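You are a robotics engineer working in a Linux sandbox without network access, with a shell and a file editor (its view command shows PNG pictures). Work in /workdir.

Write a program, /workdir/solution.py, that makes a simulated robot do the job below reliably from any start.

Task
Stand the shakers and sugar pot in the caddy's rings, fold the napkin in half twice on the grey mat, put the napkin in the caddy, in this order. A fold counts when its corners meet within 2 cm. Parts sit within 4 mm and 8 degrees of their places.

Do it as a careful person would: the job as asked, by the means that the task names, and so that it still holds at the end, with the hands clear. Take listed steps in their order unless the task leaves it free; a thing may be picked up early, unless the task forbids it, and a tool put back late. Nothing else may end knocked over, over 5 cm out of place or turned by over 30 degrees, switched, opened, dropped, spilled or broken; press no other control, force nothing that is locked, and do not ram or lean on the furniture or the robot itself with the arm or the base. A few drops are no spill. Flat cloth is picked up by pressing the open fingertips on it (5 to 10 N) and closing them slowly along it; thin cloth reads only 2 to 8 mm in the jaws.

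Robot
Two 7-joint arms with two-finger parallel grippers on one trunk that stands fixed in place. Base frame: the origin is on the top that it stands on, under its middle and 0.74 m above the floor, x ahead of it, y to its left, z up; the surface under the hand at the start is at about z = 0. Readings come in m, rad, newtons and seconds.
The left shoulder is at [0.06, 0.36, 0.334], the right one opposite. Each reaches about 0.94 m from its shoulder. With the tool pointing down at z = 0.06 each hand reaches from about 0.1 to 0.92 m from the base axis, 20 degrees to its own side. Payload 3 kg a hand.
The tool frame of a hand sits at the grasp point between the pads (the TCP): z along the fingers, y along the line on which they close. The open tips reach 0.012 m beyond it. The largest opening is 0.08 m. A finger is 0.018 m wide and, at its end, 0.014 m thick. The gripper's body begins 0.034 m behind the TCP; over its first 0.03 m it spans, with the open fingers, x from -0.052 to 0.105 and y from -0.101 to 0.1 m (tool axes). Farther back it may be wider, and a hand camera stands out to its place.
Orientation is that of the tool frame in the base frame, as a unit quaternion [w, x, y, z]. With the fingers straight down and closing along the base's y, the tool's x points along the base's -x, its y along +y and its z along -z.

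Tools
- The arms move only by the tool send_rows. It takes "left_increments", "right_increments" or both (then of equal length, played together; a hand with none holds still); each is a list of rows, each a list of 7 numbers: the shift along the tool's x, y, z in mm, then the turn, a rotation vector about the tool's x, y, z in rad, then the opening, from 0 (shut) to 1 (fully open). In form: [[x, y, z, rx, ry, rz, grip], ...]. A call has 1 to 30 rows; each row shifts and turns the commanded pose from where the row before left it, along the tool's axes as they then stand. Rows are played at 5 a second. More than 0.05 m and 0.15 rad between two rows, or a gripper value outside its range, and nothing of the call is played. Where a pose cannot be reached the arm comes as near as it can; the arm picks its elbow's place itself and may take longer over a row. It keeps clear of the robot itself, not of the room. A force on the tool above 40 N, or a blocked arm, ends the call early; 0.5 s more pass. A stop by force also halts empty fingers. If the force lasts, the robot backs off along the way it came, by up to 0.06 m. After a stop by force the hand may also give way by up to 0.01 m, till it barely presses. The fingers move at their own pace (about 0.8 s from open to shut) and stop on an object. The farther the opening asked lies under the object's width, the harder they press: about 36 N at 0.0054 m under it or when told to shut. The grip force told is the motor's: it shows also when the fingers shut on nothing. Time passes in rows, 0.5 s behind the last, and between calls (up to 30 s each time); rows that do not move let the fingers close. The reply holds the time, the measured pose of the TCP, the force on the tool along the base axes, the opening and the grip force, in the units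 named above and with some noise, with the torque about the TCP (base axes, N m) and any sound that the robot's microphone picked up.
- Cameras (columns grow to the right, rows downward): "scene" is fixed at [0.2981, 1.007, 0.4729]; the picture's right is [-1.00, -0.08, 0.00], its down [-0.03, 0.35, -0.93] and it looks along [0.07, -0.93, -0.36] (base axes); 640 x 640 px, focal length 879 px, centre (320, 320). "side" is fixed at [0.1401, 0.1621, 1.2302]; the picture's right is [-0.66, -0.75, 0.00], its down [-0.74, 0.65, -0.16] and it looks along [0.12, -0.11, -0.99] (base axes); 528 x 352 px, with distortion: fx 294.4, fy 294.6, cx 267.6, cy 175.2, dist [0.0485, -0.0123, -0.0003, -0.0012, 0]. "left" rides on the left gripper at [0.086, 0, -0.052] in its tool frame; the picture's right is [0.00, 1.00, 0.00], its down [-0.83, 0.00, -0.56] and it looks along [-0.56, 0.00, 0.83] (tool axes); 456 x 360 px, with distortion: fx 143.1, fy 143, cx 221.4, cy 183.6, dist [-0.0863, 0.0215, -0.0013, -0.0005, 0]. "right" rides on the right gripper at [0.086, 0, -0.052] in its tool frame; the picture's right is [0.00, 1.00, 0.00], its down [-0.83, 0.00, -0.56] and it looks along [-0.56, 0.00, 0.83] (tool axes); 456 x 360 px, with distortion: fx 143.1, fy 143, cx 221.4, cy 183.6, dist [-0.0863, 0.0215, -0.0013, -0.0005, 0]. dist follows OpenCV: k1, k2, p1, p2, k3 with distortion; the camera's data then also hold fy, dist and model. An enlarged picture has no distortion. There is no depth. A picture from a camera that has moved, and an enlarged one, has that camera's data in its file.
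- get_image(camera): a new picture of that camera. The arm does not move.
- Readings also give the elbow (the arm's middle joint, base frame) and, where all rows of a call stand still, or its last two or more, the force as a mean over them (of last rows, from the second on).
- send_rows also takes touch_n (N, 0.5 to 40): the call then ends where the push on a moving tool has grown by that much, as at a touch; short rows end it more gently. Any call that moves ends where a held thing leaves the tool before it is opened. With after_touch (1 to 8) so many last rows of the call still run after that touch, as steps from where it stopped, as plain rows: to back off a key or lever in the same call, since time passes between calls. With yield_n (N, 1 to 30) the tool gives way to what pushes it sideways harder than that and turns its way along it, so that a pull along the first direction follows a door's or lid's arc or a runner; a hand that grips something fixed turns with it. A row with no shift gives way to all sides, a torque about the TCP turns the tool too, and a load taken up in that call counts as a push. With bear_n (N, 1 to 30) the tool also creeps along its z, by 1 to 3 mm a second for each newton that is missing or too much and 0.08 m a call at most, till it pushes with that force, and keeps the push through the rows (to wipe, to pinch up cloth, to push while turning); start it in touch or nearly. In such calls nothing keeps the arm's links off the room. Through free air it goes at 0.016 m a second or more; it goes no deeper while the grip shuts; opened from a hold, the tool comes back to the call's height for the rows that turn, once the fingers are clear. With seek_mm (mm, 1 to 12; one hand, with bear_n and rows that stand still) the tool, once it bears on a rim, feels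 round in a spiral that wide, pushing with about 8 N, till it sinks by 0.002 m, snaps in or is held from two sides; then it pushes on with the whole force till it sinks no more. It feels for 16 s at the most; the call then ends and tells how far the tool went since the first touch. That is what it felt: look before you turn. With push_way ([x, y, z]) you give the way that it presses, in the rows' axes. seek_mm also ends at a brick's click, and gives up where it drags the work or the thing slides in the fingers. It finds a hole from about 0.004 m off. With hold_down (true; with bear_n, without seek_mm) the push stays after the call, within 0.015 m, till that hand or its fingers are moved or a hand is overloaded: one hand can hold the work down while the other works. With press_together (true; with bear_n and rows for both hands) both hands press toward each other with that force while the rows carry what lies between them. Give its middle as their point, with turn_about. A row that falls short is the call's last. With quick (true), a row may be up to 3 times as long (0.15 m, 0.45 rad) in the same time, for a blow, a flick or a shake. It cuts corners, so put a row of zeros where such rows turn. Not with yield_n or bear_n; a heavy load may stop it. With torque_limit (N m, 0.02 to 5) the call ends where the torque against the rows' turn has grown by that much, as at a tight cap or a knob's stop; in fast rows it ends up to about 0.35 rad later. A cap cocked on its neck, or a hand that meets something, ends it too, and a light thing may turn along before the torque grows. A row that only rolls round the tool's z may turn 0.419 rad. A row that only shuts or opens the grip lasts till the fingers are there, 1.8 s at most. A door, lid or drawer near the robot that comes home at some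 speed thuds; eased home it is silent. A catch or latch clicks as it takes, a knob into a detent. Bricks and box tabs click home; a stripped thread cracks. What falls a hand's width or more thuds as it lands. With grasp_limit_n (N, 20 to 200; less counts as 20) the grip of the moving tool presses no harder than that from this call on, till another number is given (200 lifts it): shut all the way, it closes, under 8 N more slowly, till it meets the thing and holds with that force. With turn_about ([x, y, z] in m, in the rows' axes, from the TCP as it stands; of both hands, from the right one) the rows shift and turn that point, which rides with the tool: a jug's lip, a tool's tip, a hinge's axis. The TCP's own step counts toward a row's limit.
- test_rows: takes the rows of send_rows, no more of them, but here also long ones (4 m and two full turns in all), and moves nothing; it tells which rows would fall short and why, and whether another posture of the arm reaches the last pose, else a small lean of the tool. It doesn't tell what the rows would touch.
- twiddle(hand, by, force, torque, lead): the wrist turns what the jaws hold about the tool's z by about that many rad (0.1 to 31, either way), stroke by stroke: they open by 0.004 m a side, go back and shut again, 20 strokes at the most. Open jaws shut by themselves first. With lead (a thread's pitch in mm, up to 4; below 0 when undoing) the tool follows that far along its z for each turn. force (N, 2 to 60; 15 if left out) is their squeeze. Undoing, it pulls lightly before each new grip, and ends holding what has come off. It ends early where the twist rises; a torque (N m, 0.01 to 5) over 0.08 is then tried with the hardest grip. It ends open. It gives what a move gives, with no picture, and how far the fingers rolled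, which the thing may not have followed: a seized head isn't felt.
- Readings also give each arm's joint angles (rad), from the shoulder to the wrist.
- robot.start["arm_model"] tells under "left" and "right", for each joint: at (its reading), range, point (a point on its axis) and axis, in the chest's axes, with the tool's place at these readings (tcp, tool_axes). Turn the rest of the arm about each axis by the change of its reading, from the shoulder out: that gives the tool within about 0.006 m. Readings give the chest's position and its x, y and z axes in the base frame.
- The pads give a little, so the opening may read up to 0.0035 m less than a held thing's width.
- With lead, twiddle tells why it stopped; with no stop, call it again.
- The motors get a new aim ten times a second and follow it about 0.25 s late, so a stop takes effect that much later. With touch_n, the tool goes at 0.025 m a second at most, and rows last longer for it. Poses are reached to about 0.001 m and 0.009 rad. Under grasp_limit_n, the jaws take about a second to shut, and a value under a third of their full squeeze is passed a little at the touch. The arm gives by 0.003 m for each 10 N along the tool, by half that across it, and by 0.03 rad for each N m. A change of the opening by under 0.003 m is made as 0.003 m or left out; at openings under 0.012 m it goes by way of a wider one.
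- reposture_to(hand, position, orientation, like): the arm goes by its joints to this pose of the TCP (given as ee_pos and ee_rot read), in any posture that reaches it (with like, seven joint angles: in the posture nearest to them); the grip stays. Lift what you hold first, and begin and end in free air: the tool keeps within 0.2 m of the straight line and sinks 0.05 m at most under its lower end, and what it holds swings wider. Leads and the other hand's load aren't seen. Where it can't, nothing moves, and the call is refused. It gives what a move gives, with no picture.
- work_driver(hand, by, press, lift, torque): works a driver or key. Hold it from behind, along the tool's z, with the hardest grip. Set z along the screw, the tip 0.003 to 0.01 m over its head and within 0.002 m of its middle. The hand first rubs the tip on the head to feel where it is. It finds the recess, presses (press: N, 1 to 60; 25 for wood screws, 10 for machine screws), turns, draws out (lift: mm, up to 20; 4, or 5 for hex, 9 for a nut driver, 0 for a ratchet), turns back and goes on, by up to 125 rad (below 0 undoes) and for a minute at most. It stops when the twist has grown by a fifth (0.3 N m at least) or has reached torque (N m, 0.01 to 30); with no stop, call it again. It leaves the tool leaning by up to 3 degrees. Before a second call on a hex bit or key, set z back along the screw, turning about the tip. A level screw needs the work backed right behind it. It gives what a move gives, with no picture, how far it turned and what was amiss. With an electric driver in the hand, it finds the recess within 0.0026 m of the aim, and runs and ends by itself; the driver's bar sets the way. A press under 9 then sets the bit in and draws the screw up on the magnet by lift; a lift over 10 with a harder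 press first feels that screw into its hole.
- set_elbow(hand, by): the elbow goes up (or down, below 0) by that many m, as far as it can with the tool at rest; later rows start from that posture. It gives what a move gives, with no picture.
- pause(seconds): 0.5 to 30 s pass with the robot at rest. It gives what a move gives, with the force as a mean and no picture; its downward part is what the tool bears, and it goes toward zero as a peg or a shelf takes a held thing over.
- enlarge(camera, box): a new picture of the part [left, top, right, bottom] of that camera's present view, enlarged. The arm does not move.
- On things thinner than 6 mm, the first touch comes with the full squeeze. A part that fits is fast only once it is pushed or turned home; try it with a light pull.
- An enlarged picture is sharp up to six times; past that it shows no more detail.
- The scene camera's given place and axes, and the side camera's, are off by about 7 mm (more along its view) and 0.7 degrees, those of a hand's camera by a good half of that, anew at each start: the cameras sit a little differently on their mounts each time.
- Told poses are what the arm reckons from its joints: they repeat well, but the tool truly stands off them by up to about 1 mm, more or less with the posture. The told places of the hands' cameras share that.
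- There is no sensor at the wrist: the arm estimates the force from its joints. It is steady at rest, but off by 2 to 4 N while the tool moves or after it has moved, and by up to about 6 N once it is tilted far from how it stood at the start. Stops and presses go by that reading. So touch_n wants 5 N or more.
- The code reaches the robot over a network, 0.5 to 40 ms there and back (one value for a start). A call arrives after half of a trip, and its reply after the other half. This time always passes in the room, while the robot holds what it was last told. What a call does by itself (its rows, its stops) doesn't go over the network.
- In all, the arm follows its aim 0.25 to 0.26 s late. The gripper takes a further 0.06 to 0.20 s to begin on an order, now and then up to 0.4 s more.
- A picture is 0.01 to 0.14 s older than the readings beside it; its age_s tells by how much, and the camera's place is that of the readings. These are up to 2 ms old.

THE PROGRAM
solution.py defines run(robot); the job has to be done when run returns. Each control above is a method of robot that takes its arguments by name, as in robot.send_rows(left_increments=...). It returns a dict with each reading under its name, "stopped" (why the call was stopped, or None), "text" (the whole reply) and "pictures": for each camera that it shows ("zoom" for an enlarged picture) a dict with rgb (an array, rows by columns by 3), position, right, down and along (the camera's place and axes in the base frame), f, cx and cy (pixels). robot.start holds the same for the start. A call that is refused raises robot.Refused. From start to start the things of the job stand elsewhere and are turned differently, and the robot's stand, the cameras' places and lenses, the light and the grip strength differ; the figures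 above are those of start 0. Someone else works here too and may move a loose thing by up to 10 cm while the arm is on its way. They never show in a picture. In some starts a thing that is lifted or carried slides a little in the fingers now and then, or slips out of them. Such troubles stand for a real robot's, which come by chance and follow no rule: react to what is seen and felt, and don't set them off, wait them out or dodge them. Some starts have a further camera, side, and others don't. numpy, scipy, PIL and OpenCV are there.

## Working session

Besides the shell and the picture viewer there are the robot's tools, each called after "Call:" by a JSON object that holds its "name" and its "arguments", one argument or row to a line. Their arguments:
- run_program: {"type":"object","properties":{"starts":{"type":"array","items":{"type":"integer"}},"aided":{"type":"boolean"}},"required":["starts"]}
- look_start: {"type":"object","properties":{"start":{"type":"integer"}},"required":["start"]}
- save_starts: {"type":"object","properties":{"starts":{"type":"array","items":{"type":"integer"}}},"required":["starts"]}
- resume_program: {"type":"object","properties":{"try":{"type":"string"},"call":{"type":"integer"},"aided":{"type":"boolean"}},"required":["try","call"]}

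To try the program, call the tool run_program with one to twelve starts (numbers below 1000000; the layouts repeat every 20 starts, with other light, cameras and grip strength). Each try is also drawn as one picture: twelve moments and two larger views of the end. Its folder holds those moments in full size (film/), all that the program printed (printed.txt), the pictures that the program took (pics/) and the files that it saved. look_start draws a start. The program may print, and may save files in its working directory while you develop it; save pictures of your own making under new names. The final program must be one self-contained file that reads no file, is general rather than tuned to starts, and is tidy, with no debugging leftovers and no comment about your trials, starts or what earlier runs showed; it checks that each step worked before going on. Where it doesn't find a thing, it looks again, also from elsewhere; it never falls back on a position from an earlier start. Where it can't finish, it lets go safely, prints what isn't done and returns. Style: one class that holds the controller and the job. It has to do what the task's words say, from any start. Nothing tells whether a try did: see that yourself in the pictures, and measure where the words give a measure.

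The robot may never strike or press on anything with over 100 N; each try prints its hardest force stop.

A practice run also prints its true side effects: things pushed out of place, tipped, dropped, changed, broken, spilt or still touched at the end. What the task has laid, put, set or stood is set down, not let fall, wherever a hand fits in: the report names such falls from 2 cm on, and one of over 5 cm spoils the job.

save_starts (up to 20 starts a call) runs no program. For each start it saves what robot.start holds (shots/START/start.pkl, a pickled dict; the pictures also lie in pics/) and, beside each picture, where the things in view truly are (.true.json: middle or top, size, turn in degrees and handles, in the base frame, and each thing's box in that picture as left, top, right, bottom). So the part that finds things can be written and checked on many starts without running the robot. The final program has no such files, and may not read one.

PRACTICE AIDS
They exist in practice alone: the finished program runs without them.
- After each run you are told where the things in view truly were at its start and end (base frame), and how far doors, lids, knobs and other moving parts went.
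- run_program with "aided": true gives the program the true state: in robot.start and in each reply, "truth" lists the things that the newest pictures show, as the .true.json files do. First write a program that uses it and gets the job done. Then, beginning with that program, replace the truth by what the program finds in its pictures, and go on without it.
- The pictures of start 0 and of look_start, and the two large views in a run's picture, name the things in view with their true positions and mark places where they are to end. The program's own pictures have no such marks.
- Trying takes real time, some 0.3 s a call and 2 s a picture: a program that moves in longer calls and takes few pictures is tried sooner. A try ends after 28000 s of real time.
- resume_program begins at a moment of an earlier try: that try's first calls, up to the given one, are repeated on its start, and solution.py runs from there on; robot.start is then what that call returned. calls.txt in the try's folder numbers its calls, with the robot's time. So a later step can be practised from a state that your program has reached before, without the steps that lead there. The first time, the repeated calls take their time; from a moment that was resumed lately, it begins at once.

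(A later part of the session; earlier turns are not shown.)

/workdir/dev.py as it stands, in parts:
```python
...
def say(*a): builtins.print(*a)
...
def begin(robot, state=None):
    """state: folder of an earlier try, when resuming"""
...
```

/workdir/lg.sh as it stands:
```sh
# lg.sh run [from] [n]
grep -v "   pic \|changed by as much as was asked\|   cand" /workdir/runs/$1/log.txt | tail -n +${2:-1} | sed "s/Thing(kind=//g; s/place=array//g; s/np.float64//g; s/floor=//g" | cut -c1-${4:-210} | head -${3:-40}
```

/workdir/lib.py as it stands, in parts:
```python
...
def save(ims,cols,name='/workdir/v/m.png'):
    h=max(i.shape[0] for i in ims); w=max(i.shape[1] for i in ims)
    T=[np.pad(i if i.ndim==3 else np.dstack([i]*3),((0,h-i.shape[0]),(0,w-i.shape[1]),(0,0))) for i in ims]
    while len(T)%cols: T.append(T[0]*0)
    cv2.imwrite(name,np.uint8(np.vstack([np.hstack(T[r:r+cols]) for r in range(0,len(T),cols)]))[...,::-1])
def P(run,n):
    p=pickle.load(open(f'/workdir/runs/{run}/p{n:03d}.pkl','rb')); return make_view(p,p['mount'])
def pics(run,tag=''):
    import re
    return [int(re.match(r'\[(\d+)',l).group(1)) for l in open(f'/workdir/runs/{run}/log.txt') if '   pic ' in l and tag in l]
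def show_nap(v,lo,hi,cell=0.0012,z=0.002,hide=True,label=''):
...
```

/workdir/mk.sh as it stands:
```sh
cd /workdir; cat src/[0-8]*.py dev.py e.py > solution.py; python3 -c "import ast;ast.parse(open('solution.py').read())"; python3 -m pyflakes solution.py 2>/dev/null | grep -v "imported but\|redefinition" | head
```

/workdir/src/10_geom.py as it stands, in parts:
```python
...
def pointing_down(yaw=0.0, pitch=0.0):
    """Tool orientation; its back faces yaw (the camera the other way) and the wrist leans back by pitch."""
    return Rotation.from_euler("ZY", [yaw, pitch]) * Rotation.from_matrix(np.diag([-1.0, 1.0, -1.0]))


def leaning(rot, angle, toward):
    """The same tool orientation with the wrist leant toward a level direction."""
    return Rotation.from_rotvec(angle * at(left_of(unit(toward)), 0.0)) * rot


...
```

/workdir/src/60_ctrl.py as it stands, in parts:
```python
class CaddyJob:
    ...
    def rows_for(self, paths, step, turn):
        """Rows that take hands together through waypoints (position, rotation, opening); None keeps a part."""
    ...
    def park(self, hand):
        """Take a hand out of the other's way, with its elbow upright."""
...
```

```bash
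cd /workdir; cat > nv.py <<'E'
from lib import *
# nv.py cols cell run...: overview pictures of the napkin
cols,cell=int(sys.argv[1]),float(sys.argv[2]); ims=[]
for run in sys.argv[3:]:
    row=[]
    for n in pics(run,'look_from'):
        v=P(run,n); p=v['picture']
        if p['caddy'] is None or 'see_nap' not in p.get('by','see_nap'): continue
        m=p['mat']; row.append(show_nap(v,m[:2]+[-0.27,-0.28],m[:2]+[0.28,0.4],cell,label=run[9:]+':%d'%n))
    row=row[-cols:]; ims+=row+[row[0]*0]*(cols-len(row))
save(ims,cols)
E
python3 nv.py 4 0.002 025_start1 025_start5 025_start13; for r in 1 5 13; do sh lg.sh 025_start$r 2 30 150 | grep -v "caddy"; echo; done
```

```text
[27 47s] pinch [(array([0.3546, 0.0534, 0.0246]), 0.0018)]
[31 56s] K 1 [[261, -113, 4], [300, -385, 1], [521, -436, 1], [524, -117, 1]] open 0.68 top 0.034 gaps [275, 319, 263, 227, 415, 349]
[36 68s] pinch [(array([ 0.2792, -0.1445,  0.0247]), 0.0019), (array([ 0.5186, -0.1537,  0.0244]), 0.002)]
[37 71s]    >> play left hand out of reach, approached as far as the arm can: row 7 (row 7: the arm would meet the other arm; short by 0.013 m and 0.0
[37 71s] an arm fell short of its aim
[42 88s] K 2 [[199, -44, 1], [279, -238, 1], [551, -215, 1], [476, -24, 1]] open 0.51 top 0.037 gaps [210, 205, 278, 273, 391, 291]
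[47 100s] pinch [(array([ 0.2963, -0.2078,  0.024 ]), 0.0019), (array([ 0.556 , -0.185 ,  0.0245]), 0.0019)]
[48 102s]    >> play left hand out of reach, approached as far as the arm can: row 7 (row 7: the arm would meet the other arm; short by 0.023 m and 0.
[48 102s] an arm fell short of its aim
[53 122s] K 3 [[201, -87, 1], [252, -116, 5], [460, -259, 4], [484, -34, 1]] open 0.41 top 0.054 gaps [59, 226, 288, 252, 311, 246]
[58 134s] pinch [(array([ 0.24  , -0.0959,  0.0253]), 0.0019), (array([ 0.4719, -0.2255,  0.025 ]), 0.0019)]
[60 140s] span [0.3112 0.0002] [[4.0, -0.4, -0.5], [-0.5, -1.9, -1.2]]
[64 148s]    >> travel left hand out of reach, approached as far as the arm can: row 1 (row 1: the arm would meet the other arm; short by 0.04 m and 0
[64 148s] Trouble: an arm fell short of its aim
[67 154s] K 4 [[254, -377, 2], [416, -171, 4], [609, -380, 1], [443, -123, 1]] open 0.45 top 0.033 gaps [262, 306, 317, 284, 355, 55]
[67 154s] KEEP

[28 48s] pinch [(array([0.3502, 0.056 , 0.0236]), 0.005)]
[32 57s] K 1 [[292, -74, 6], [256, -407, 1], [510, -435, 1], [533, -119, 1]] open 0.77 top 0.027 gaps [335, 317, 245, 256, 422, 400]
[37 70s] pinch [(array([ 0.5082, -0.1439,  0.0242]), 0.0018), (array([ 0.5142, -0.416 ,  0.0237]), 0.0088)]
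[39 76s] span [ 0.2859 -0.0001] [[1.1, 0.2, -1.1], [-4.6, -0.8, -2.0]]
[43 88s]    >> travel left hand out of reach, approached as far as the arm can: row 1 (row 1: the arm would meet the other arm; short by 0.038 m and 0
[43 88s] Trouble: an arm fell short of its aim
[46 94s] K 2 [[304, -61, 1], [640, -120, 1], [598, -357, 6], [281, -363, 18]] open 0.86 top 0.018 gaps [341, 317, 303, 241, 417, 434]
[51 107s] pinch [(array([ 0.3208, -0.0946,  0.0242]), 0.0022), (array([ 0.6134, -0.1479,  0.0216]), 0.002)]
[53 111s] span [ 0.3008 -0.0001] [[1.9, -0.5, -0.8], [-2.9, -1.0, -2.1]]
[56 123s]    >> release left hand out of reach, approached as far as the arm can: row 8 (row 8: the arm would meet the other arm; short by 0.009 m and
[57 123s]    >> travel left hand out of reach, approached as far as the arm can: row 1 (row 1: the arm would meet the other arm; short by 0.044 m and 
[57 123s] Trouble: an arm fell short of its aim
[60 130s] K 3 [[265, -383, 14], [602, -383, 15], [605, -68, 8], [284, -96, 1]] open 0.94 top 0.015 gaps [337, 322, 288, 315, 464, 429]
[65 143s] pinch [(array([ 0.5761, -0.0837,  0.0236]), 0.0022), (array([ 0.5725, -0.3711,  0.0234]), 0.002)]
[67 148s] span [ 0.2937 -0.0001] [[0.9, 2.3, 0.7], [-4.2, -0.5, -2.0]]
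[71 161s]    >> travel left hand out of reach, approached as far as the arm can: row 1 (row 1: the arm would meet the other arm; short by 0.039 m and 
[71 161s] Trouble: an arm fell short of its aim
[74 167s] K 4 [[617, -58, 1], [602, -382, 16], [272, -386, 15], [302, -66, 24]] open 0.96 top 0.024 gaps [325, 322, 316, 330, 476, 436]
[74 167s] KEEP

[27 48s] pinch [(array([0.3002, 0.0058, 0.0251]), 0.0034)]
[31 58s] K 1 [[259, -114, 5], [204, -444, 1], [456, -487, 1], [467, -176, 1]] open 0.76 top 0.025 gaps [335, 311, 217, 256, 422, 375]
[36 71s] pinch [(array([ 0.44  , -0.2005,  0.0249]), 0.0024), (array([ 0.4618, -0.4655,  0.0259]), 0.0071)]
[37 76s]    >> play left hand out of reach, approached as far as the arm can: row 11 (row 11: the arm would meet the other arm; short by 0.011 m and 0
[37 76s] an arm fell short of its aim
[42 89s] K 2 [[237, -84, 1], [390, -220, 1], [358, -107, 1], [285, -109, 16]] open 0.2 top 0.061 gaps [205, 75, 56, 117, 123, 154]
[47 101s] pinch [(array([ 0.3612, -0.2165,  0.0243]), 0.0034)]
[49 110s]    >> release left hand out of reach, approached as far as the arm can: row 3 (row 3: the arm is stretched; short by 0.009 m and 0.0 rad)
[49 110s] an arm fell short of its aim
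[55 122s] K 3 [[249, -196, 1], [376, -357, 0], [367, -245, 1], [295, -234, 6]] open 0.22 top 0.058 gaps [205, 73, 60, 112, 128, 147]
[61 139s] pinch [(array([ 0.372 , -0.3633,  0.0249]), 0.002)]
[69 155s] K 4 [[261, -193, 1], [304, -392, 1], [363, -271, 1], [295, -243, 5]] open 0.22 top 0.054 gaps [204, 74, 61, 135, 128, 149]
[69 155s] KEEP
```

View /workdir/v/m.png

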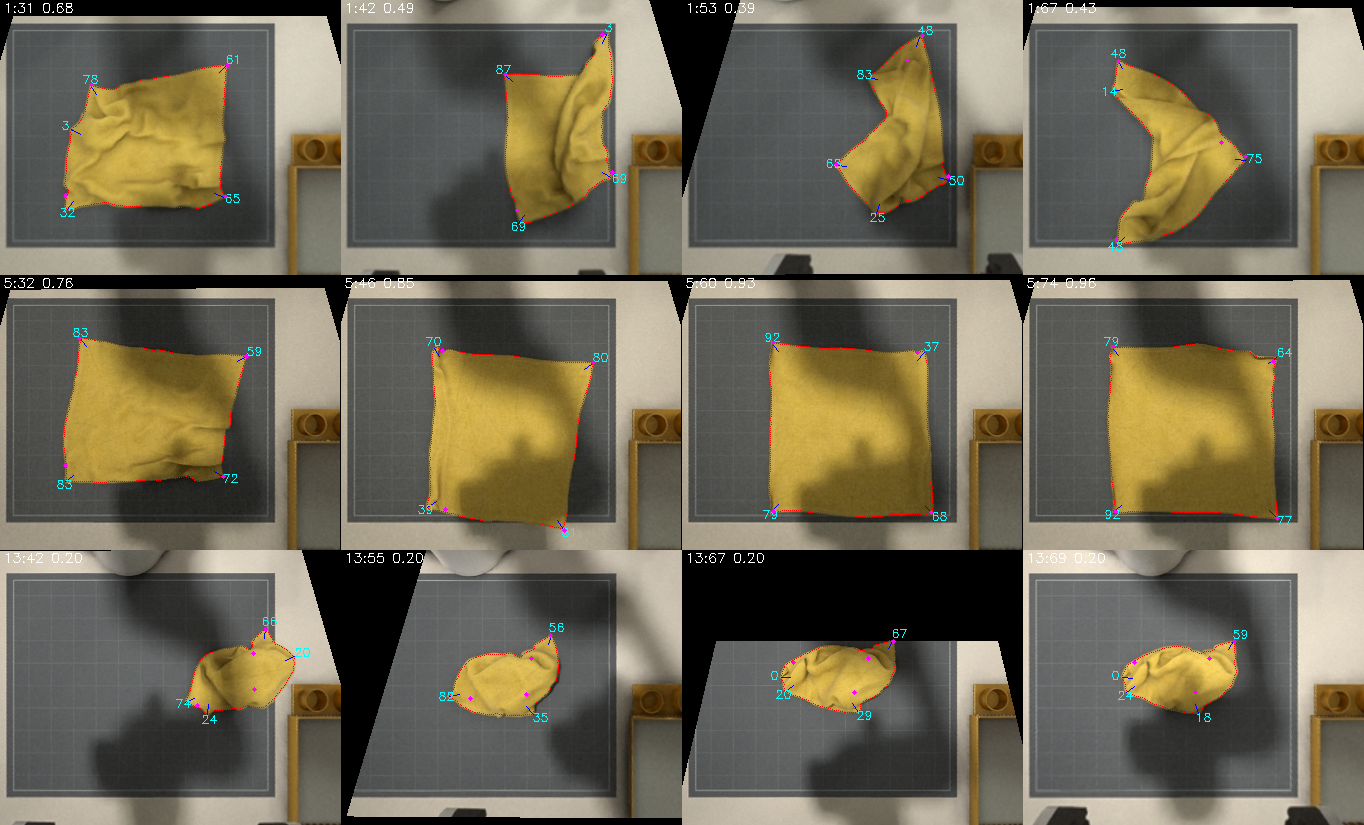

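```bash
cd /workdir && cat > e.py <<'E'
import re
@guarded
def run(robot):
    job=begin(robot); job.park('left'); job.park('right')
    def top(y,Rl,Rr,xl=0.285,xr=0.585):
        L=[([0.4,0.2,0.15],pointing_down(0)),([xl,0.0,0.03],Rl),([xl,y,0.03],Rl)]+[([xl,y,z],) for z in np.arange(0.06,0.4,0.03)]
        R=[([xr,-0.3,0.15],pointing_down(0)),([xr,y,0.03],Rr),([xr,y,0.03],Rr)]+[([xr,y,z],) for z in np.arange(0.06,0.4,0.03)]
        rows,_=job.rows_for({'left':[(np.array(p[0]),)+p[1:] for p in L],'right':[(np.array(p[0]),)+p[1:] for p in R]},1.0,3.0)
        t=robot.test_rows(left_increments=rows['left'].tolist(),right_increments=rows['right'].tolist())['text']
        m=re.findall(r'\(row (\d+): the arm (\w+ \w+ \w+ \w+|is \w+)',t)
        return ' ok' if not m else '%2d'%((min(int(a) for a,b in m)-3)*3)+m[0][1].split()[-1][0]
    ys=(-0.04,-0.1,-0.16,-0.22,-0.28,-0.34,-0.39); say(ys)
    D=pointing_down(0)
    for name,Rl,Rr in (('plain',D,D),('L+y.25',leaning(D,.25,[0,1]),D),('L+y.5',leaning(D,.5,[0,1]),D),('L+x.3',leaning(D,.3,[1,0]),D),('L+xy.4',leaning(D,.4,[1,1]),D),
                       ('R-y.4',D,leaning(D,.4,[0,-1])),('L+y.25R-y.25',leaning(D,.25,[0,1]),leaning(D,.25,[0,-1])),('L+y.5R-y.5',leaning(D,.5,[0,1]),leaning(D,.5,[0,-1])),('R+x.3',D,leaning(D,.3,[1,0]))):
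        say('%-14s'%name,[top(y,Rl,Rr) for y in ys])
E
sh mk.sh
```

```text
(no output)
```

Call:
{"name": "run_program", "arguments": {
  "starts": [1],
  "aided": true
}}

```text
start 1: the program ran to its end; ended at 9 s after 66 calls; force stops 0; side effects: none; picture: runs/026_start1/film.png
truly, at the start (base frame, m): shaker middle [0.232, 0.28, 0.037], turned 112.0 degrees; shaker middle [0.421, 0.312, 0.037], turned 122.0 degrees; sugar pot middle [0.34, 0.346, 0.037], turned 117.0 degrees; napkin middle [0.276, 0.108, 0.014], its own corners [[0.219, 0.187, 0.001], [0.19, 0.031, 0.001], [0.351, 0.022, 0.001], [0.353, 0.205, 0.001]], 30% lying open; grey mat top [0.4, -0.285, 0.0], turned 90.0 degrees; caddy top [0.575, 0.125, 0.005], turned 90.0 degrees; caddy middle [0.544, 0.125, 0.013], turned 90.0 degrees
truly, at the end (base frame, m): shaker middle [0.232, 0.28, 0.037], turned 112.0 degrees; shaker middle [0.421, 0.312, 0.037], turned 122.0 degrees; sugar pot middle [0.34, 0.346, 0.037], turned 117.0 degrees; napkin middle [0.276, 0.108, 0.014], its own corners [[0.219, 0.187, 0.001], [0.19, 0.031, 0.001], [0.351, 0.022, 0.001], [0.353, 0.205, 0.001]], 30% lying open; grey mat top [0.4, -0.285, 0.0], turned 90.0 degrees; caddy top [0.575, 0.125, 0.005], turned 90.0 degrees; pink t-shirt middle [0.287, -0.716, 0.033], its own corners (two of the hem, then the upper outer ends) [[0.271, -0.763, 0.001], [0.274, -0.698, 0.001], [0.27, -0.63, 0.001], [0.326, -0.78, 0.001]], the middle of its top edge [0.284, -0.672, 0.04], 18% lying open; folded purple t-shirt middle [0.541, -0.694, 0.052], turned -90.0 degrees; folded purple t-shirt middle [0.547, -0.7, 0.031], turned -89.0 degrees; folded purple t-shirt middle [0.55, -0.696, 0.01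], turned -91.0 degrees
(-0.04, -0.1, -0.16, -0.22, -0.28, -0.34, -0.39)
plain          [' ok', ' ok', '27o', '27o', '27o', '27o', ' 9o']
L+y.25         [' ok', ' ok', ' ok', '36o', '33o', '30o', ' 9o']
L+y.5          [' ok', ' ok', ' ok', ' ok', ' ok', ' 9o', ' 6o']
L+x.3          [' 6o', ' 3o', ' 3o', '15o', '21o', '27o', ' 0s']
L+xy.4         [' ok', ' ok', '27o', '21o', '21o', '24o', '27o']
R-y.4          [' ok', ' ok', ' ok', '33o', '24o', ' 6o', ' 3o']
L+y.25R-y.25   [' ok', ' ok', ' ok', ' ok', ' ok', '12o', ' 6o']
L+y.5R-y.5     [' ok', ' ok', ' ok', ' ok', ' ok', ' 6o', ' 3o']
R+x.3          [' ok', ' ok', ' ok', ' ok', '33o', '30o', ' 9o']
```

```bash
cd /workdir && ls && cat mk.sh lg.sh && wc -l src/* && cat src/00_head.py src/05_const.py src/10_geom.py src/20_pics.py
```

```text
base.py
dev.py
e.py
kin.py
lg.sh
lib.py
mk.sh
mont.py
mounts018.pkl
nv.py
ortho.py
pics
pk.py
runs
shots
solution.py
src
start0
t.py
t_cal.py
v
cd /workdir; cat src/[0-8]*.py dev.py e.py > solution.py; python3 -c "import ast;ast.parse(open('solution.py').read())"; python3 -m pyflakes solution.py 2>/dev/null | grep -v "imported but\|redefinition" | head
# lg.sh run [from] [n]
grep -v "   pic \|changed by as much as was asked\|   cand" /workdir/runs/$1/log.txt | tail -n +${2:-1} | sed "s/Thing(kind=//g; s/place=array//g; s/np.float64//g; s/floor=//g" | cut -c1-${4:-210} | head -${3:-40}
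   11 src/00_head.py
   28 src/05_const.py
   70 src/10_geom.py
  122 src/20_pics.py
  184 src/30_things.py
   62 src/40_napkin.py
   43 src/45_hand.py
  169 src/60_ctrl.py
  250 src/70_stand.py
  135 src/80_napkin.py
 1074 total
"""Set the caddy: shakers and sugar pot into their rings, then the napkin, folded twice, into the tray."""
from collections import namedtuple

import cv2
import numpy as np
from scipy import ndimage
from scipy.optimize import least_squares, minimize
from scipy.spatial.transform import Rotation

HANDS = ("left", "right")
UP = np.array([0.0, 0.0, 1.0])
OTHER = {"left": "right", "right": "left"}
FULL_OPENING, CLEAR_HEIGHT, STEEP = 0.08, 0.15, 0.9
WRIST_MIDDLE, WRIST_RANGE = {"left": -0.785, "right": 0.785}, 2.7
SURVEY_POSES = (("right", (0.27, 0.24), (0.09, -0.28)), ("right", (0.27, 0.24), (0.05, -0.08)),
                ("left", (0.27, 0.24), (0.15, 0.23)), ("right", (0.3, -0.15), (0.12, -0.15)),
                ("left", (0.45, 0.2), (0.0, 0.12)), ("right", (0.4, -0.15), (0.03, 0.15)))

# The caddy's shape in its own frame: origin in the tray's middle, rings toward -x.
TRAY_HALF, TRAY_WALL, CADDY_FLOOR, CADDY_TOP = 0.1155, 0.004, 0.005, 0.026
RING_WALL = 0.0027
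RINGS = (("shaker", (-0.147, -0.0777), 0.019), ("sugar pot", (-0.147, 0.0), 0.026),
         ("shaker", (-0.147, 0.0777), 0.019))

# Outline (radius, height) of each thing, rims seen from the side, and its coloured band.
THINGS = {
    "shaker": {"radius": 0.017, "hold": 0.049, "band": (0.036, 0.046), "rims": ((0.0158, 0.0555),),
               "outline": ((0.0165, 0.0), (0.017, 0.05), (0.0158, 0.0655), (0.012, 0.07), (0.007, 0.073))},
    "sugar pot": {"radius": 0.024, "hold": 0.046, "band": (0.016, 0.034), "rims": ((0.022, 0.049), (0.022, 0.053)),
                  "outline": ((0.0235, 0.0), (0.024, 0.045), (0.022, 0.053))},
}
THING_TOP = 0.073
ANY_YAW = (None, *np.arange(24) * np.pi / 12)
Thing = namedtuple("Thing", "kind place yaw floor")
Corner = namedtuple("Corner", "point inward merit index")
NAPKIN = 0.335
Grip = namedtuple("Grip", "place inward rotation")
# An edge is pinched with one fingertip on the cloth, FLAP inside the edge and MARGIN from the corner.
FLAP, MARGIN, PINCH_OPENING = 0.03, 0.018, 0.05


# ---------------------------------------------------------------- geometry

def unit(v):
    v = np.asarray(v, float)
    return v / (np.linalg.norm(v, axis=-1, keepdims=True) + 1e-12)


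def length(v):
    return float(np.linalg.norm(v))


def heading(v):
    return float(np.arctan2(v[1], v[0]))


def direction(angle):
    return np.stack([np.cos(angle), np.sin(angle)], -1)


def left_of(v):
    return np.array([-v[1], v[0]])


def wrap(angle):
    return (angle + np.pi) % (2 * np.pi) - np.pi


def at(xy, z):
    """Points of the plane, put at a height."""
    xy = np.asarray(xy, float)[..., :2]
    return np.concatenate([xy, np.broadcast_to(z, xy.shape[:-1])[..., None]], -1)


def pointing_down(yaw=0.0, pitch=0.0):
    """Tool orientation; its back faces yaw (the camera the other way) and the wrist leans back by pitch."""
    return Rotation.from_euler("ZY", [yaw, pitch]) * Rotation.from_matrix(np.diag([-1.0, 1.0, -1.0]))


def leaning(rot, angle, toward):
    """The same tool orientation with the wrist leant toward a level direction."""
    return Rotation.from_rotvec(angle * at(left_of(unit(toward)), 0.0)) * rot


def in_frame(frame, local):
    """Base-frame place of points given in a level frame (x, y, angle)."""
    along = direction(frame[2])
    local = np.asarray(local, float)
    return frame[:2] + local[..., :1] * along + local[..., 1:] * left_of(along)


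def turned(v, angle):
    return in_frame(np.array([0.0, 0.0, angle]), v)


def rectangle(box):
    """Corners, anticlockwise, of (x, y, angle, length, width)."""
    along = direction(box[2])
    signs = np.array([[-1, -1], [1, -1], [1, 1], [-1, 1]]) / 2
    return np.array(box[:2]) + signs[:, :1] * box[3] * along + signs[:, 1:] * box[4] * left_of(along)


def bounding_box(points):
    """Smallest (x, y, angle, length, width) round some points, with the angle nearest to the base's x."""
    centre, size, angle = cv2.minAreaRect(np.float32(points) * 1000)
    quarters = round(angle / 90)
    size = size[::-1] if quarters % 2 else size
    return np.array([centre[0] / 1000, centre[1] / 1000, np.radians(angle - 90 * quarters),
                     size[0] / 1000, size[1] / 1000])


# ---------------------------------------------------------------- pictures

def make_view(picture, mount=np.zeros(6)):
    """A picture with its camera, corrected by the mount's error (shift, turn) in the camera's own axes."""
    axes = np.array([picture["right"], picture["down"], picture["along"]], float).T
    return {"picture": picture, "rgb": np.float32(picture["rgb"]), "f": picture["f"],
            "centre": np.array([picture["cx"], picture["cy"]]) - 0.5,
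            "eye": np.array(picture["position"]) + axes @ mount[:3],
            "axes": axes @ Rotation.from_rotvec(mount[3:]).as_matrix()}


def project(view, points):
    local = (points - view["eye"]) @ view["axes"]
    return view["f"] * local[..., :2] / np.maximum(local[..., 2:], 1e-4) + view["centre"]


def on_plane(view, pixels, z=0.0):
    rays = at((pixels - view["centre"]) / view["f"], 1.0) @ view["axes"].T
    return (view["eye"] + rays * ((z - view["eye"][2]) / rays[..., 2:]))[..., :2]


def sample(image, pixels):
    """The picture's values at any array of pixel places; NaN outside of it."""
    flat = np.float32(np.clip(pixels, -1e4, 1e4)).reshape(-1, 2)
    padded = np.concatenate([flat, np.zeros((-len(flat) % 1024, 2), np.float32)]).reshape(-1, 1024, 2)
    values = cv2.remap(image, padded, None, cv2.INTER_LINEAR, borderMode=cv2.BORDER_CONSTANT,
                       borderValue=(np.nan,) * 4)
    return values.reshape((-1,) + image.shape[2:])[:len(flat)].reshape(pixels.shape[:-1] + image.shape[2:])


def floor_grid(low, high, cell):
    return np.stack(np.meshgrid(np.arange(low[0], high[0], cell), np.arange(low[1], high[1], cell),
                                indexing="ij"), -1)


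def log_colour(view, blur):
    return np.log(cv2.GaussianBlur(view["rgb"], (0, 0), blur) + 6.0)


def largest_blob(mask):
    labels, count = ndimage.label(mask)
    if count == 0:
        return mask
    return labels == 1 + np.argmax(np.bincount(labels.ravel())[1:])


def disc(radius):
    return cv2.getStructuringElement(cv2.MORPH_ELLIPSE, (2 * radius + 1, 2 * radius + 1))


def opened(mask, radius):
    return cv2.morphologyEx(np.uint8(mask), cv2.MORPH_OPEN, disc(radius)) > 0


def closed(mask, radius):
    return cv2.morphologyEx(np.uint8(mask), cv2.MORPH_CLOSE, disc(radius)) > 0


def steps_across(view, image, points, normals, reach, least):
    """Pixels where the image rises most steeply near 3D points along their normals, and which were found."""
    offsets = np.arange(-reach, reach + 1e-6, 0.0005)
    profiles = sample(image, project(view, points[:, None] + offsets[:, None] * normals[:, None]))
    slopes = np.nan_to_num(profiles[:, 4:] - profiles[:, :-4])
    best = np.clip(np.argmax(slopes, 1), 1, slopes.shape[1] - 2)
    before, peak, after = (slopes[np.arange(len(best)), best + k] for k in (-1, 0, 1))
    shift = np.clip((after - before) / (2 * (2 * peak - before - after) + 1e-9), -1, 1)
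    found = (peak > least) & (peak >= np.maximum(before, after))
    return project(view, points + (offsets[best + 2] + 0.0005 * shift)[:, None] * normals), found


# ---------------------------------------------------------------- the mat, and the cameras' mounts

def find_mat(view):
    """The big patch that is bluer than the table, as a box; None if there is none."""
    grid = floor_grid((0.0, -0.8), (0.85, 0.3), 0.003)
    colour = sample(log_colour(view, 1.5), project(view, at(grid, 0.0)))
    blue, green = colour[..., 2] - colour[..., 0], colour[..., 1] - (colour[..., 0] + colour[..., 2]) / 2
    plain = (np.abs(blue) < 0.45) & (np.abs(green) < 0.16)
    if plain.sum() < 5000:
        return None
    level = cv2.threshold(np.uint8((blue[plain] + 0.5) * 255), 0, 255, cv2.THRESH_OTSU)[0] / 255 - 0.5
    blob = largest_blob(opened(closed(plain & (blue > level), 2), 12))
    if blob.sum() < 5000:
        return None
    box = bounding_box(grid[blob])
    return box if blob.sum() * 0.003 ** 2 > 0.7 * box[3] * box[4] else None


def fit_mounts(pictures, mat):
    """Fit the mat's box and each hand camera's mount to the mat's edges in (hand, picture) pairs."""
    def mount(x, hand):
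        return x[5:11] if hand == "left" else x[11:17]

    def sides(box):
        corners = rectangle(box)
        edges = np.roll(corners, -1, 0) - corners
        return corners, edges, unit(edges[:, ::-1] * [1, -1])

    def misses(x, seen):
        corners, _, normals = sides(x[:5])
        off = [((on_plane(make_view(picture, mount(x, hand)), pixels) - corners[side]) * normals[side]).sum(1)
               for hand, picture, pixels, side in seen]
        return np.concatenate(off + [x[5:] * np.tile([0.05] * 3 + [0.03] * 3, 2)]) * 1000

    x = np.r_[mat, np.zeros(12)]
    side = np.repeat(np.arange(4), 40)
    part = np.tile(np.linspace(0.04, 0.96, 40), 4)[:, None]
    for reach in (0.03, 0.01, 0.004):
        corners, edges, normals = sides(x[:5])
        seen = []
        for hand, picture in pictures:
            view = make_view(picture, mount(x, hand))
            grey = cv2.GaussianBlur(view["rgb"].mean(2), (0, 0), 0.8)
            pixels, found = steps_across(view, grey, at(corners[side] + part * edges[side], 0.0),
                                         at(normals[side], 0.0), reach, 8.0)
            seen.append((hand, {**picture, "rgb": 0}, pixels[found], side[found]))
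        x = least_squares(misses, x, args=(seen,), loss="soft_l1" if reach > 0.02 else "cauchy",
                          f_scale=reach * 120, x_scale=0.003, max_nfev=25).x
    share = np.sum(np.abs(misses(x, seen)[:-12]) < 1.0) / (len(side) * len(pictures))
    return x[:5], {hand: mount(x, hand) for hand in HANDS}, share
```

```bash
cd /workdir && cat src/40_napkin.py src/45_hand.py src/60_ctrl.py
```

```text
# ---------------------------------------------------------------- the napkin

def cloth_mask(view):
    """The pixels that have the napkin's yellow."""
    tint = tints(view, 0.7)
    return (tint[..., 1] > 0.42) & (tint[..., 0] < 0.1 + 0.2 * tint[..., 1])


def hide_caddy(view, mask, caddy):
    """A mask without the pixels that the caddy covers."""
    mask = np.uint8(mask)
    for box in ((*caddy, *[2 * TRAY_HALF + 0.006] * 2), (*in_frame(caddy, (-0.145, 0.0)), caddy[2], 0.072, 0.212)):
        corners = np.concatenate([at(rectangle(box), z) for z in (0.0, CADDY_TOP)])
        cv2.fillConvexPoly(mask, cv2.convexHull(np.int32(project(view, corners).round().clip(-5000, 5000))), 0)
    return mask > 0


def outline_of(view, mask, z):
    """The rim of the largest patch of a mask, laid on a level plane: anticlockwise, a point to the millimetre."""
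    patch = largest_blob(opened(closed(mask, 1), 1))
    if patch.sum() < 300:
        return None
    fine = cv2.resize(cv2.GaussianBlur(np.float32(patch), (0, 0), 0.7), None, fx=2, fy=2) > 0.5
    rim = max(cv2.findContours(np.uint8(fine), cv2.RETR_EXTERNAL, cv2.CHAIN_APPROX_NONE)[0], key=len)[:, 0]
    rim = on_plane(view, ndimage.gaussian_filter1d(rim / 2 - 0.25, 1.5, axis=0, mode="wrap"), z)
    rim = rim if cv2.contourArea(np.float32(rim), True) > 0 else rim[::-1]
    along = np.r_[0.0, np.cumsum(np.linalg.norm(np.diff(rim, axis=0), axis=1))]
    return np.stack([np.interp(np.arange(0, along[-1], 0.001), along, axis) for axis in rim.T], 1)


def area_of(outline):
    return cv2.contourArea(np.float32(outline))


def corners_of(outline):
    """The outline's points, in their order, each with its inward direction and how like a cloth's corner it is."""
    def bend(span):
        ahead, behind = np.roll(outline, -span, 0) - outline, outline - np.roll(outline, span, 0)
        return wrap(np.arctan2(*ahead.T[::-1]) - np.arctan2(*behind.T[::-1]))

    def leg(index, way):
        points = outline[(index + way * np.arange(4, 26)) % len(outline)]
        return points.mean(0), unit(points[-6:].mean(0) - points[:6].mean(0))

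    sharpness = bend(10) + bend(24)
    hull = cv2.convexHull(np.float32(outline))
    corners = []
    for index in np.flatnonzero((sharpness == ndimage.maximum_filter1d(sharpness, 50, mode="wrap")) & (sharpness > 1.3)):
        (a, ahead), (b, behind) = leg(index, 1), leg(index, -1)
        angle = np.arccos(np.clip(ahead @ behind, -1, 1))
        inward, point = unit(ahead + behind), outline[index]
        blunt = 0.01
        if 0.6 < angle < 2.4:
            meet = a + np.linalg.solve(np.array([ahead, -behind]).T, b - a)[0] * ahead
            blunt = length(meet - point)
            point = meet if blunt < 0.004 else point
        sunk = max(0.0, cv2.pointPolygonTest(hull, tuple(point), True))
        flaws = np.array([(angle - np.pi / 2) / 0.6, (bend(45)[index] - np.pi / 2) / 0.9, blunt / 0.006, sunk / 0.02])
        corners.append(Corner(point, inward, np.exp(-flaws @ flaws), index))
    return corners


# ---------------------------------------------------------------- the hand's room

def hand_points(opening):
    """Points on the fingers, body, camera and wrist, in the tool frame."""
    def block(xs, ys, zs):
        return np.stack(np.meshgrid(xs, ys, zs), -1).reshape(-1, 3)

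    across = np.linspace(-0.101, 0.101, 15)
    parts = [block((-0.009, 0.009), np.outer((-1, 1), (opening / 2, opening / 2 + thick)).ravel(), z)
             for z, thick in ((0.012, 0.014), (-0.011, 0.02), (-0.034, 0.028))]
    parts += [block((-0.02, 0.0, 0.02), across, -0.034), block((-0.032, 0.032), across, (-0.05, -0.08, -0.11)),
              block(-0.052, (-0.02, 0.02), (-0.05, -0.085)),
              block((0.05, 0.07, 0.088, 0.105), (-0.015, 0.015), (-0.047, -0.066))]
    parts += [circle(np.zeros(2), 0.05, z, 10)[0] for z in (-0.12, -0.17, -0.22, -0.27)]
    return np.concatenate(parts)


def clearance(points, posts, fence):
    """Least distance of some points from upright posts (x, y, radius, bottom, top) and from the plane x = fence."""
    posts = np.asarray(posts, float)[:, None]
    beside = np.linalg.norm(points[:, :2] - posts[..., :2], axis=2) - posts[..., 2]
    above = np.maximum(points[:, 2] - posts[..., 4], posts[..., 3] - points[:, 2])
    return min(np.maximum(beside, above).min(), fence - points[:, 0].max())


def swept(points, poses):
    """Where points of the tool frame pass on the way through poses (position, rotation)."""
    passed = []
    for (a, first), (b, second) in zip(poses, poses[1:]):
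        swing = (first.inv() * second).as_rotvec()
        for part in np.linspace(0, 1, 2 + int(length(b - a) / 0.015 + length(swing) / 0.15)):
            passed.append(a + part * (b - a) + (first * Rotation.from_rotvec(part * swing)).apply(points))
    return np.concatenate(passed)


def backed_off(position, rotation, distance=0.1):
    return position - rotation.apply(distance * UP)


def yaw_of(rotation):
    return heading(rotation.apply([-1.0, 0.0, 0.0]))


class CaddyJob:
    """The controller of the two arms and their cameras, and the steps of the job."""

    def __init__(self, robot):
        self.robot = robot
        self.reading = start = robot.start
        self.opening = {hand: FULL_OPENING for hand in HANDS}
        self.shoulder = {hand: np.add(start["arm_model"][hand]["point"][0], start["chest position"]) for hand in HANDS}
        self.lens = {hand: (start["pictures"][hand], *self.pose(hand)) for hand in HANDS}
        self.mount = {hand: np.zeros(6) for hand in HANDS}
        self.mat = self.caddy = self.napkin = self.held = None
        self.loose = []
        self.filled = set()

    # ------------------------------------------------------------ moving

    def position(self, hand):
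        return np.array(self.reading[hand + "_ee_pos"])

    def rotation(self, hand):
        return Rotation.from_quat(np.roll(self.reading[hand + "_ee_rot"], -1))

    def width(self, hand):
        return self.reading[hand + "_grip_width"]

    def bearing(self, hand, place):
        """The direction in which a place lies from the hand's shoulder."""
        return heading(place[:2] - self.shoulder[hand][:2])

    def wrist_turn(self, hand, place, yaw):
        """How far the wrist is turned from the middle of its range with the hand's back facing yaw."""
        return wrap(yaw - self.bearing(hand, place) - WRIST_MIDDLE[hand])

    def reaches(self, hand, position, rotation):
        """A quick estimate of whether the arm can take a pose."""
        wrist = backed_off(position, rotation, 0.207) - self.shoulder[hand]
        turn = self.wrist_turn(hand, position, yaw_of(rotation))
        return length(wrist) < 0.79 and length(wrist[:2]) > 0.33 and abs(turn) < WRIST_RANGE

    def rows_for(self, paths, step, turn):
        """Rows that take hands together through waypoints (position, rotation, opening); None keeps a part."""
        now = {hand: (*self.pose(hand), self.opening[hand]) for hand in paths}
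        rows = {hand: [] for hand in paths}
        for leg in zip(*paths.values()):
            goal = {hand: [old if new is None else new for old, new in zip(now[hand], (*point, None, None))]
                    for hand, point in zip(paths, leg)}
            shift = {hand: goal[hand][0] - now[hand][0] for hand in paths}
            swing = {hand: (now[hand][1].inv() * goal[hand][1]).as_rotvec() for hand in paths}
            count = int(np.ceil(max(max(length(shift[hand]) / step, length(swing[hand]) / turn, 1) for hand in paths)))
            for hand in paths:
                for k, opening in enumerate(np.linspace(now[hand][2], goal[hand][2], count + 1)[1:]):
                    rotation = now[hand][1] * Rotation.from_rotvec(swing[hand] * k / count)
                    rows[hand].append([*rotation.inv().apply(shift[hand]) * 1000 / count, *swing[hand] / count,
                                       np.clip(opening / FULL_OPENING, 0, 1)])
            now = goal
        return {hand: np.array(rows[hand]) for hand in paths}, {hand: now[hand][0] for hand in paths}

    def move(self, paths, step=0.045, turn=0.14, **options):
        """Play waypoints. Returns whether an asked-for touch ended the move; any other stop is an error."""
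        rows, ends = self.rows_for(paths, step, turn)
        for first in range(0, len(next(iter(rows.values()))), 30):
            part = {hand: rows[hand][first:first + 30] for hand in paths}
            self.reading = self.robot.send_rows(**{hand + "_increments": part[hand].tolist() for hand in paths},
                                                **options)
            self.opening.update({hand: part[hand][-1, 6] * FULL_OPENING for hand in paths})
            stopped = self.reading["stopped"]
            if stopped and ("as was asked" in stopped or "seek_mm" in options):
                return True
            if stopped:
                raise RuntimeError(stopped)
        if "bear_n" not in options and any(length(self.position(hand) - ends[hand]) > 0.015 for hand in paths):
            raise RuntimeError("an arm fell short of its aim")
        return False

    def route(self, hand, start, end, height):
        """Poses from one to another: up to a height, across with the wrist turning inside its range, and down."""
        shoulder = self.shoulder[hand]
        first, last = (at(position, max(position[2], height)) for position, _ in (start, end))
        yaws = [self.bearing(hand, position) + WRIST_MIDDLE[hand] + self.wrist_turn(hand, position, yaw_of(rotation))
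                for position, rotation in (start, end)]
        leans = [Rotation.from_euler("z", -yaw) * rotation for yaw, (_, rotation) in zip(yaws, (start, end))]
        halfway = Rotation.from_euler("z", np.mean(yaws)) * Rotation.concatenate(leans).mean()
        middle = (first + last) / 2 - shoulder
        middle[:2] *= max(1.0, min(0.42, *(length((p - shoulder)[:2]) for p in (first, last))) / length(middle[:2]))
        return [(first, start[1]), (shoulder + middle, halfway), (last, end[1]), end]

    def pose(self, hand):
        return self.position(hand), self.rotation(hand)

    def travel(self, hand, position, rotation, opening=None, height=CLEAR_HEIGHT, step=0.045):
        up, across, *down = self.route(hand, self.pose(hand), (position, rotation), height)
        self.move({hand: [up, (*across, opening), *down]}, step)

    def lower(self, hand, height, force=6):
        """Go straight down toward a height until the tool or its load touches; whether it did."""
        return self.move({hand: [(at(self.position(hand), height),)]}, touch_n=force)

    def feasible(self, hand, waypoints):
        rows, _ = self.rows_for({hand: waypoints}, 0.2, 0.6)
        return "fall short" not in self.robot.test_rows(**{hand + "_increments": rows[hand].tolist()})["text"]

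    def set_opening(self, openings, **options):
        self.move({hand: [(None, None, opening)] * 3 for hand, opening in openings.items()}, **options)

    def attempt(self, step, *arguments, **options):
        """Run a step; whether it went through without trouble."""
        try:
            step(*arguments, **options)
        except (RuntimeError, self.robot.Refused) as trouble:
            print(f"Trouble: {trouble}")
            return False
        return True

    def park(self, hand):
        """Take a hand out of the other's way, with its elbow upright."""
        side = 1.0 if hand == "left" else -1.0
        place = at(self.shoulder[hand][:2] + 0.38 * direction(0.6 * side), 0.3)
        rotation = pointing_down(0.6 * side)
        there = length(self.position(hand) - place) < 0.02 or self.attempt(self.travel, hand, place, rotation, FULL_OPENING)
        if not there or np.abs(self.reading[hand + "_joint angles"])[[2, 4]].max() > 0.3:
            self.reading = self.robot.reposture_to(hand=hand, position=place.tolist(),
                                                   orientation=np.roll(rotation.as_quat(), 1).tolist(),
                                                   like=[-0.6, -0.4, 0.0, 2.6, 0.0, 0.9, 0.0])

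    # ------------------------------------------------------------ looking

    def look(self, hand, centre, half, top=0.0):
        """An enlarged view, by a hand's camera, of the box round a place on the table."""
        picture, position, rotation = self.lens[hand]
        points = np.array([at(centre[:2] + half * np.array([x, y]), z)
                           for x in (-1, 0, 1) for y in (-1, 0, 1) for z in (0.0, top)])
        as_at_start = position + (rotation * self.rotation(hand).inv()).apply(points - self.position(hand))
        lens = make_view(picture)
        rays = np.clip((project(lens, as_at_start) - lens["centre"]) / lens["f"], -2, 2)
        square = (rays ** 2).sum(1, keepdims=True)
        pixels = lens["centre"] + lens["f"] * rays * (1 + picture["dist"][0] * square + picture["dist"][1] * square ** 2)
        size = np.array(picture["rgb"].shape[1::-1])
        low = np.clip(pixels.min(0), 0, size - 40)
        box = np.r_[low, np.clip(pixels.max(0), low + 40, size)]
        zoom = self.robot.enlarge(camera=hand, box=box.astype(int).tolist())["pictures"]["zoom"]
        return make_view(zoom, self.mount[hand])

    def look_from_above(self, hand, centre, half, shift=(0.05, 0.0), yaw=0.0, pitch=0.3, top=0.0):
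        self.travel(hand, at(centre[:2] + np.array(shift), 0.33), pointing_down(yaw, pitch), FULL_OPENING)
        return self.look(hand, centre, half, top)

    def find_workplace(self):
        """Find the mat, and learn from its edges how the hands' cameras sit on their mounts."""
        self.park("left")
        for centre in ((0.4, -0.25), (0.4, -0.05), (0.4, -0.45), (0.35, 0.1)):
            mat = find_mat(self.look_from_above("right", np.array(centre), 0.45))
            if mat is not None:
                break
        else:
            raise RuntimeError("the mat wasn't found")
        pictures = []
        for hand, shift, yaw, pitch in (("right", (0.1, -0.11), 0.0, 0.45), ("right", (0.1, 0.13), 0.0, 0.35),
                                        ("right", (0.05, 0.08), np.pi / 2, 0.45), ("left", (0.02, 0.23), 0.0, 0.3),
                                        ("left", (0.02, 0.13), -np.pi / 2, 0.3)):
            if hand == "left":
                self.park("right")
            view = self.look_from_above(hand, mat, mat[3:] / 2 + 0.05, shift, yaw, pitch)
            pictures.append((hand, view["picture"]))
        self.mat, self.mount, share = fit_mounts(pictures, mat)
        if share < 0.4:
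            raise RuntimeError("the mat's edges weren't seen clearly")
        self.park("left")
```

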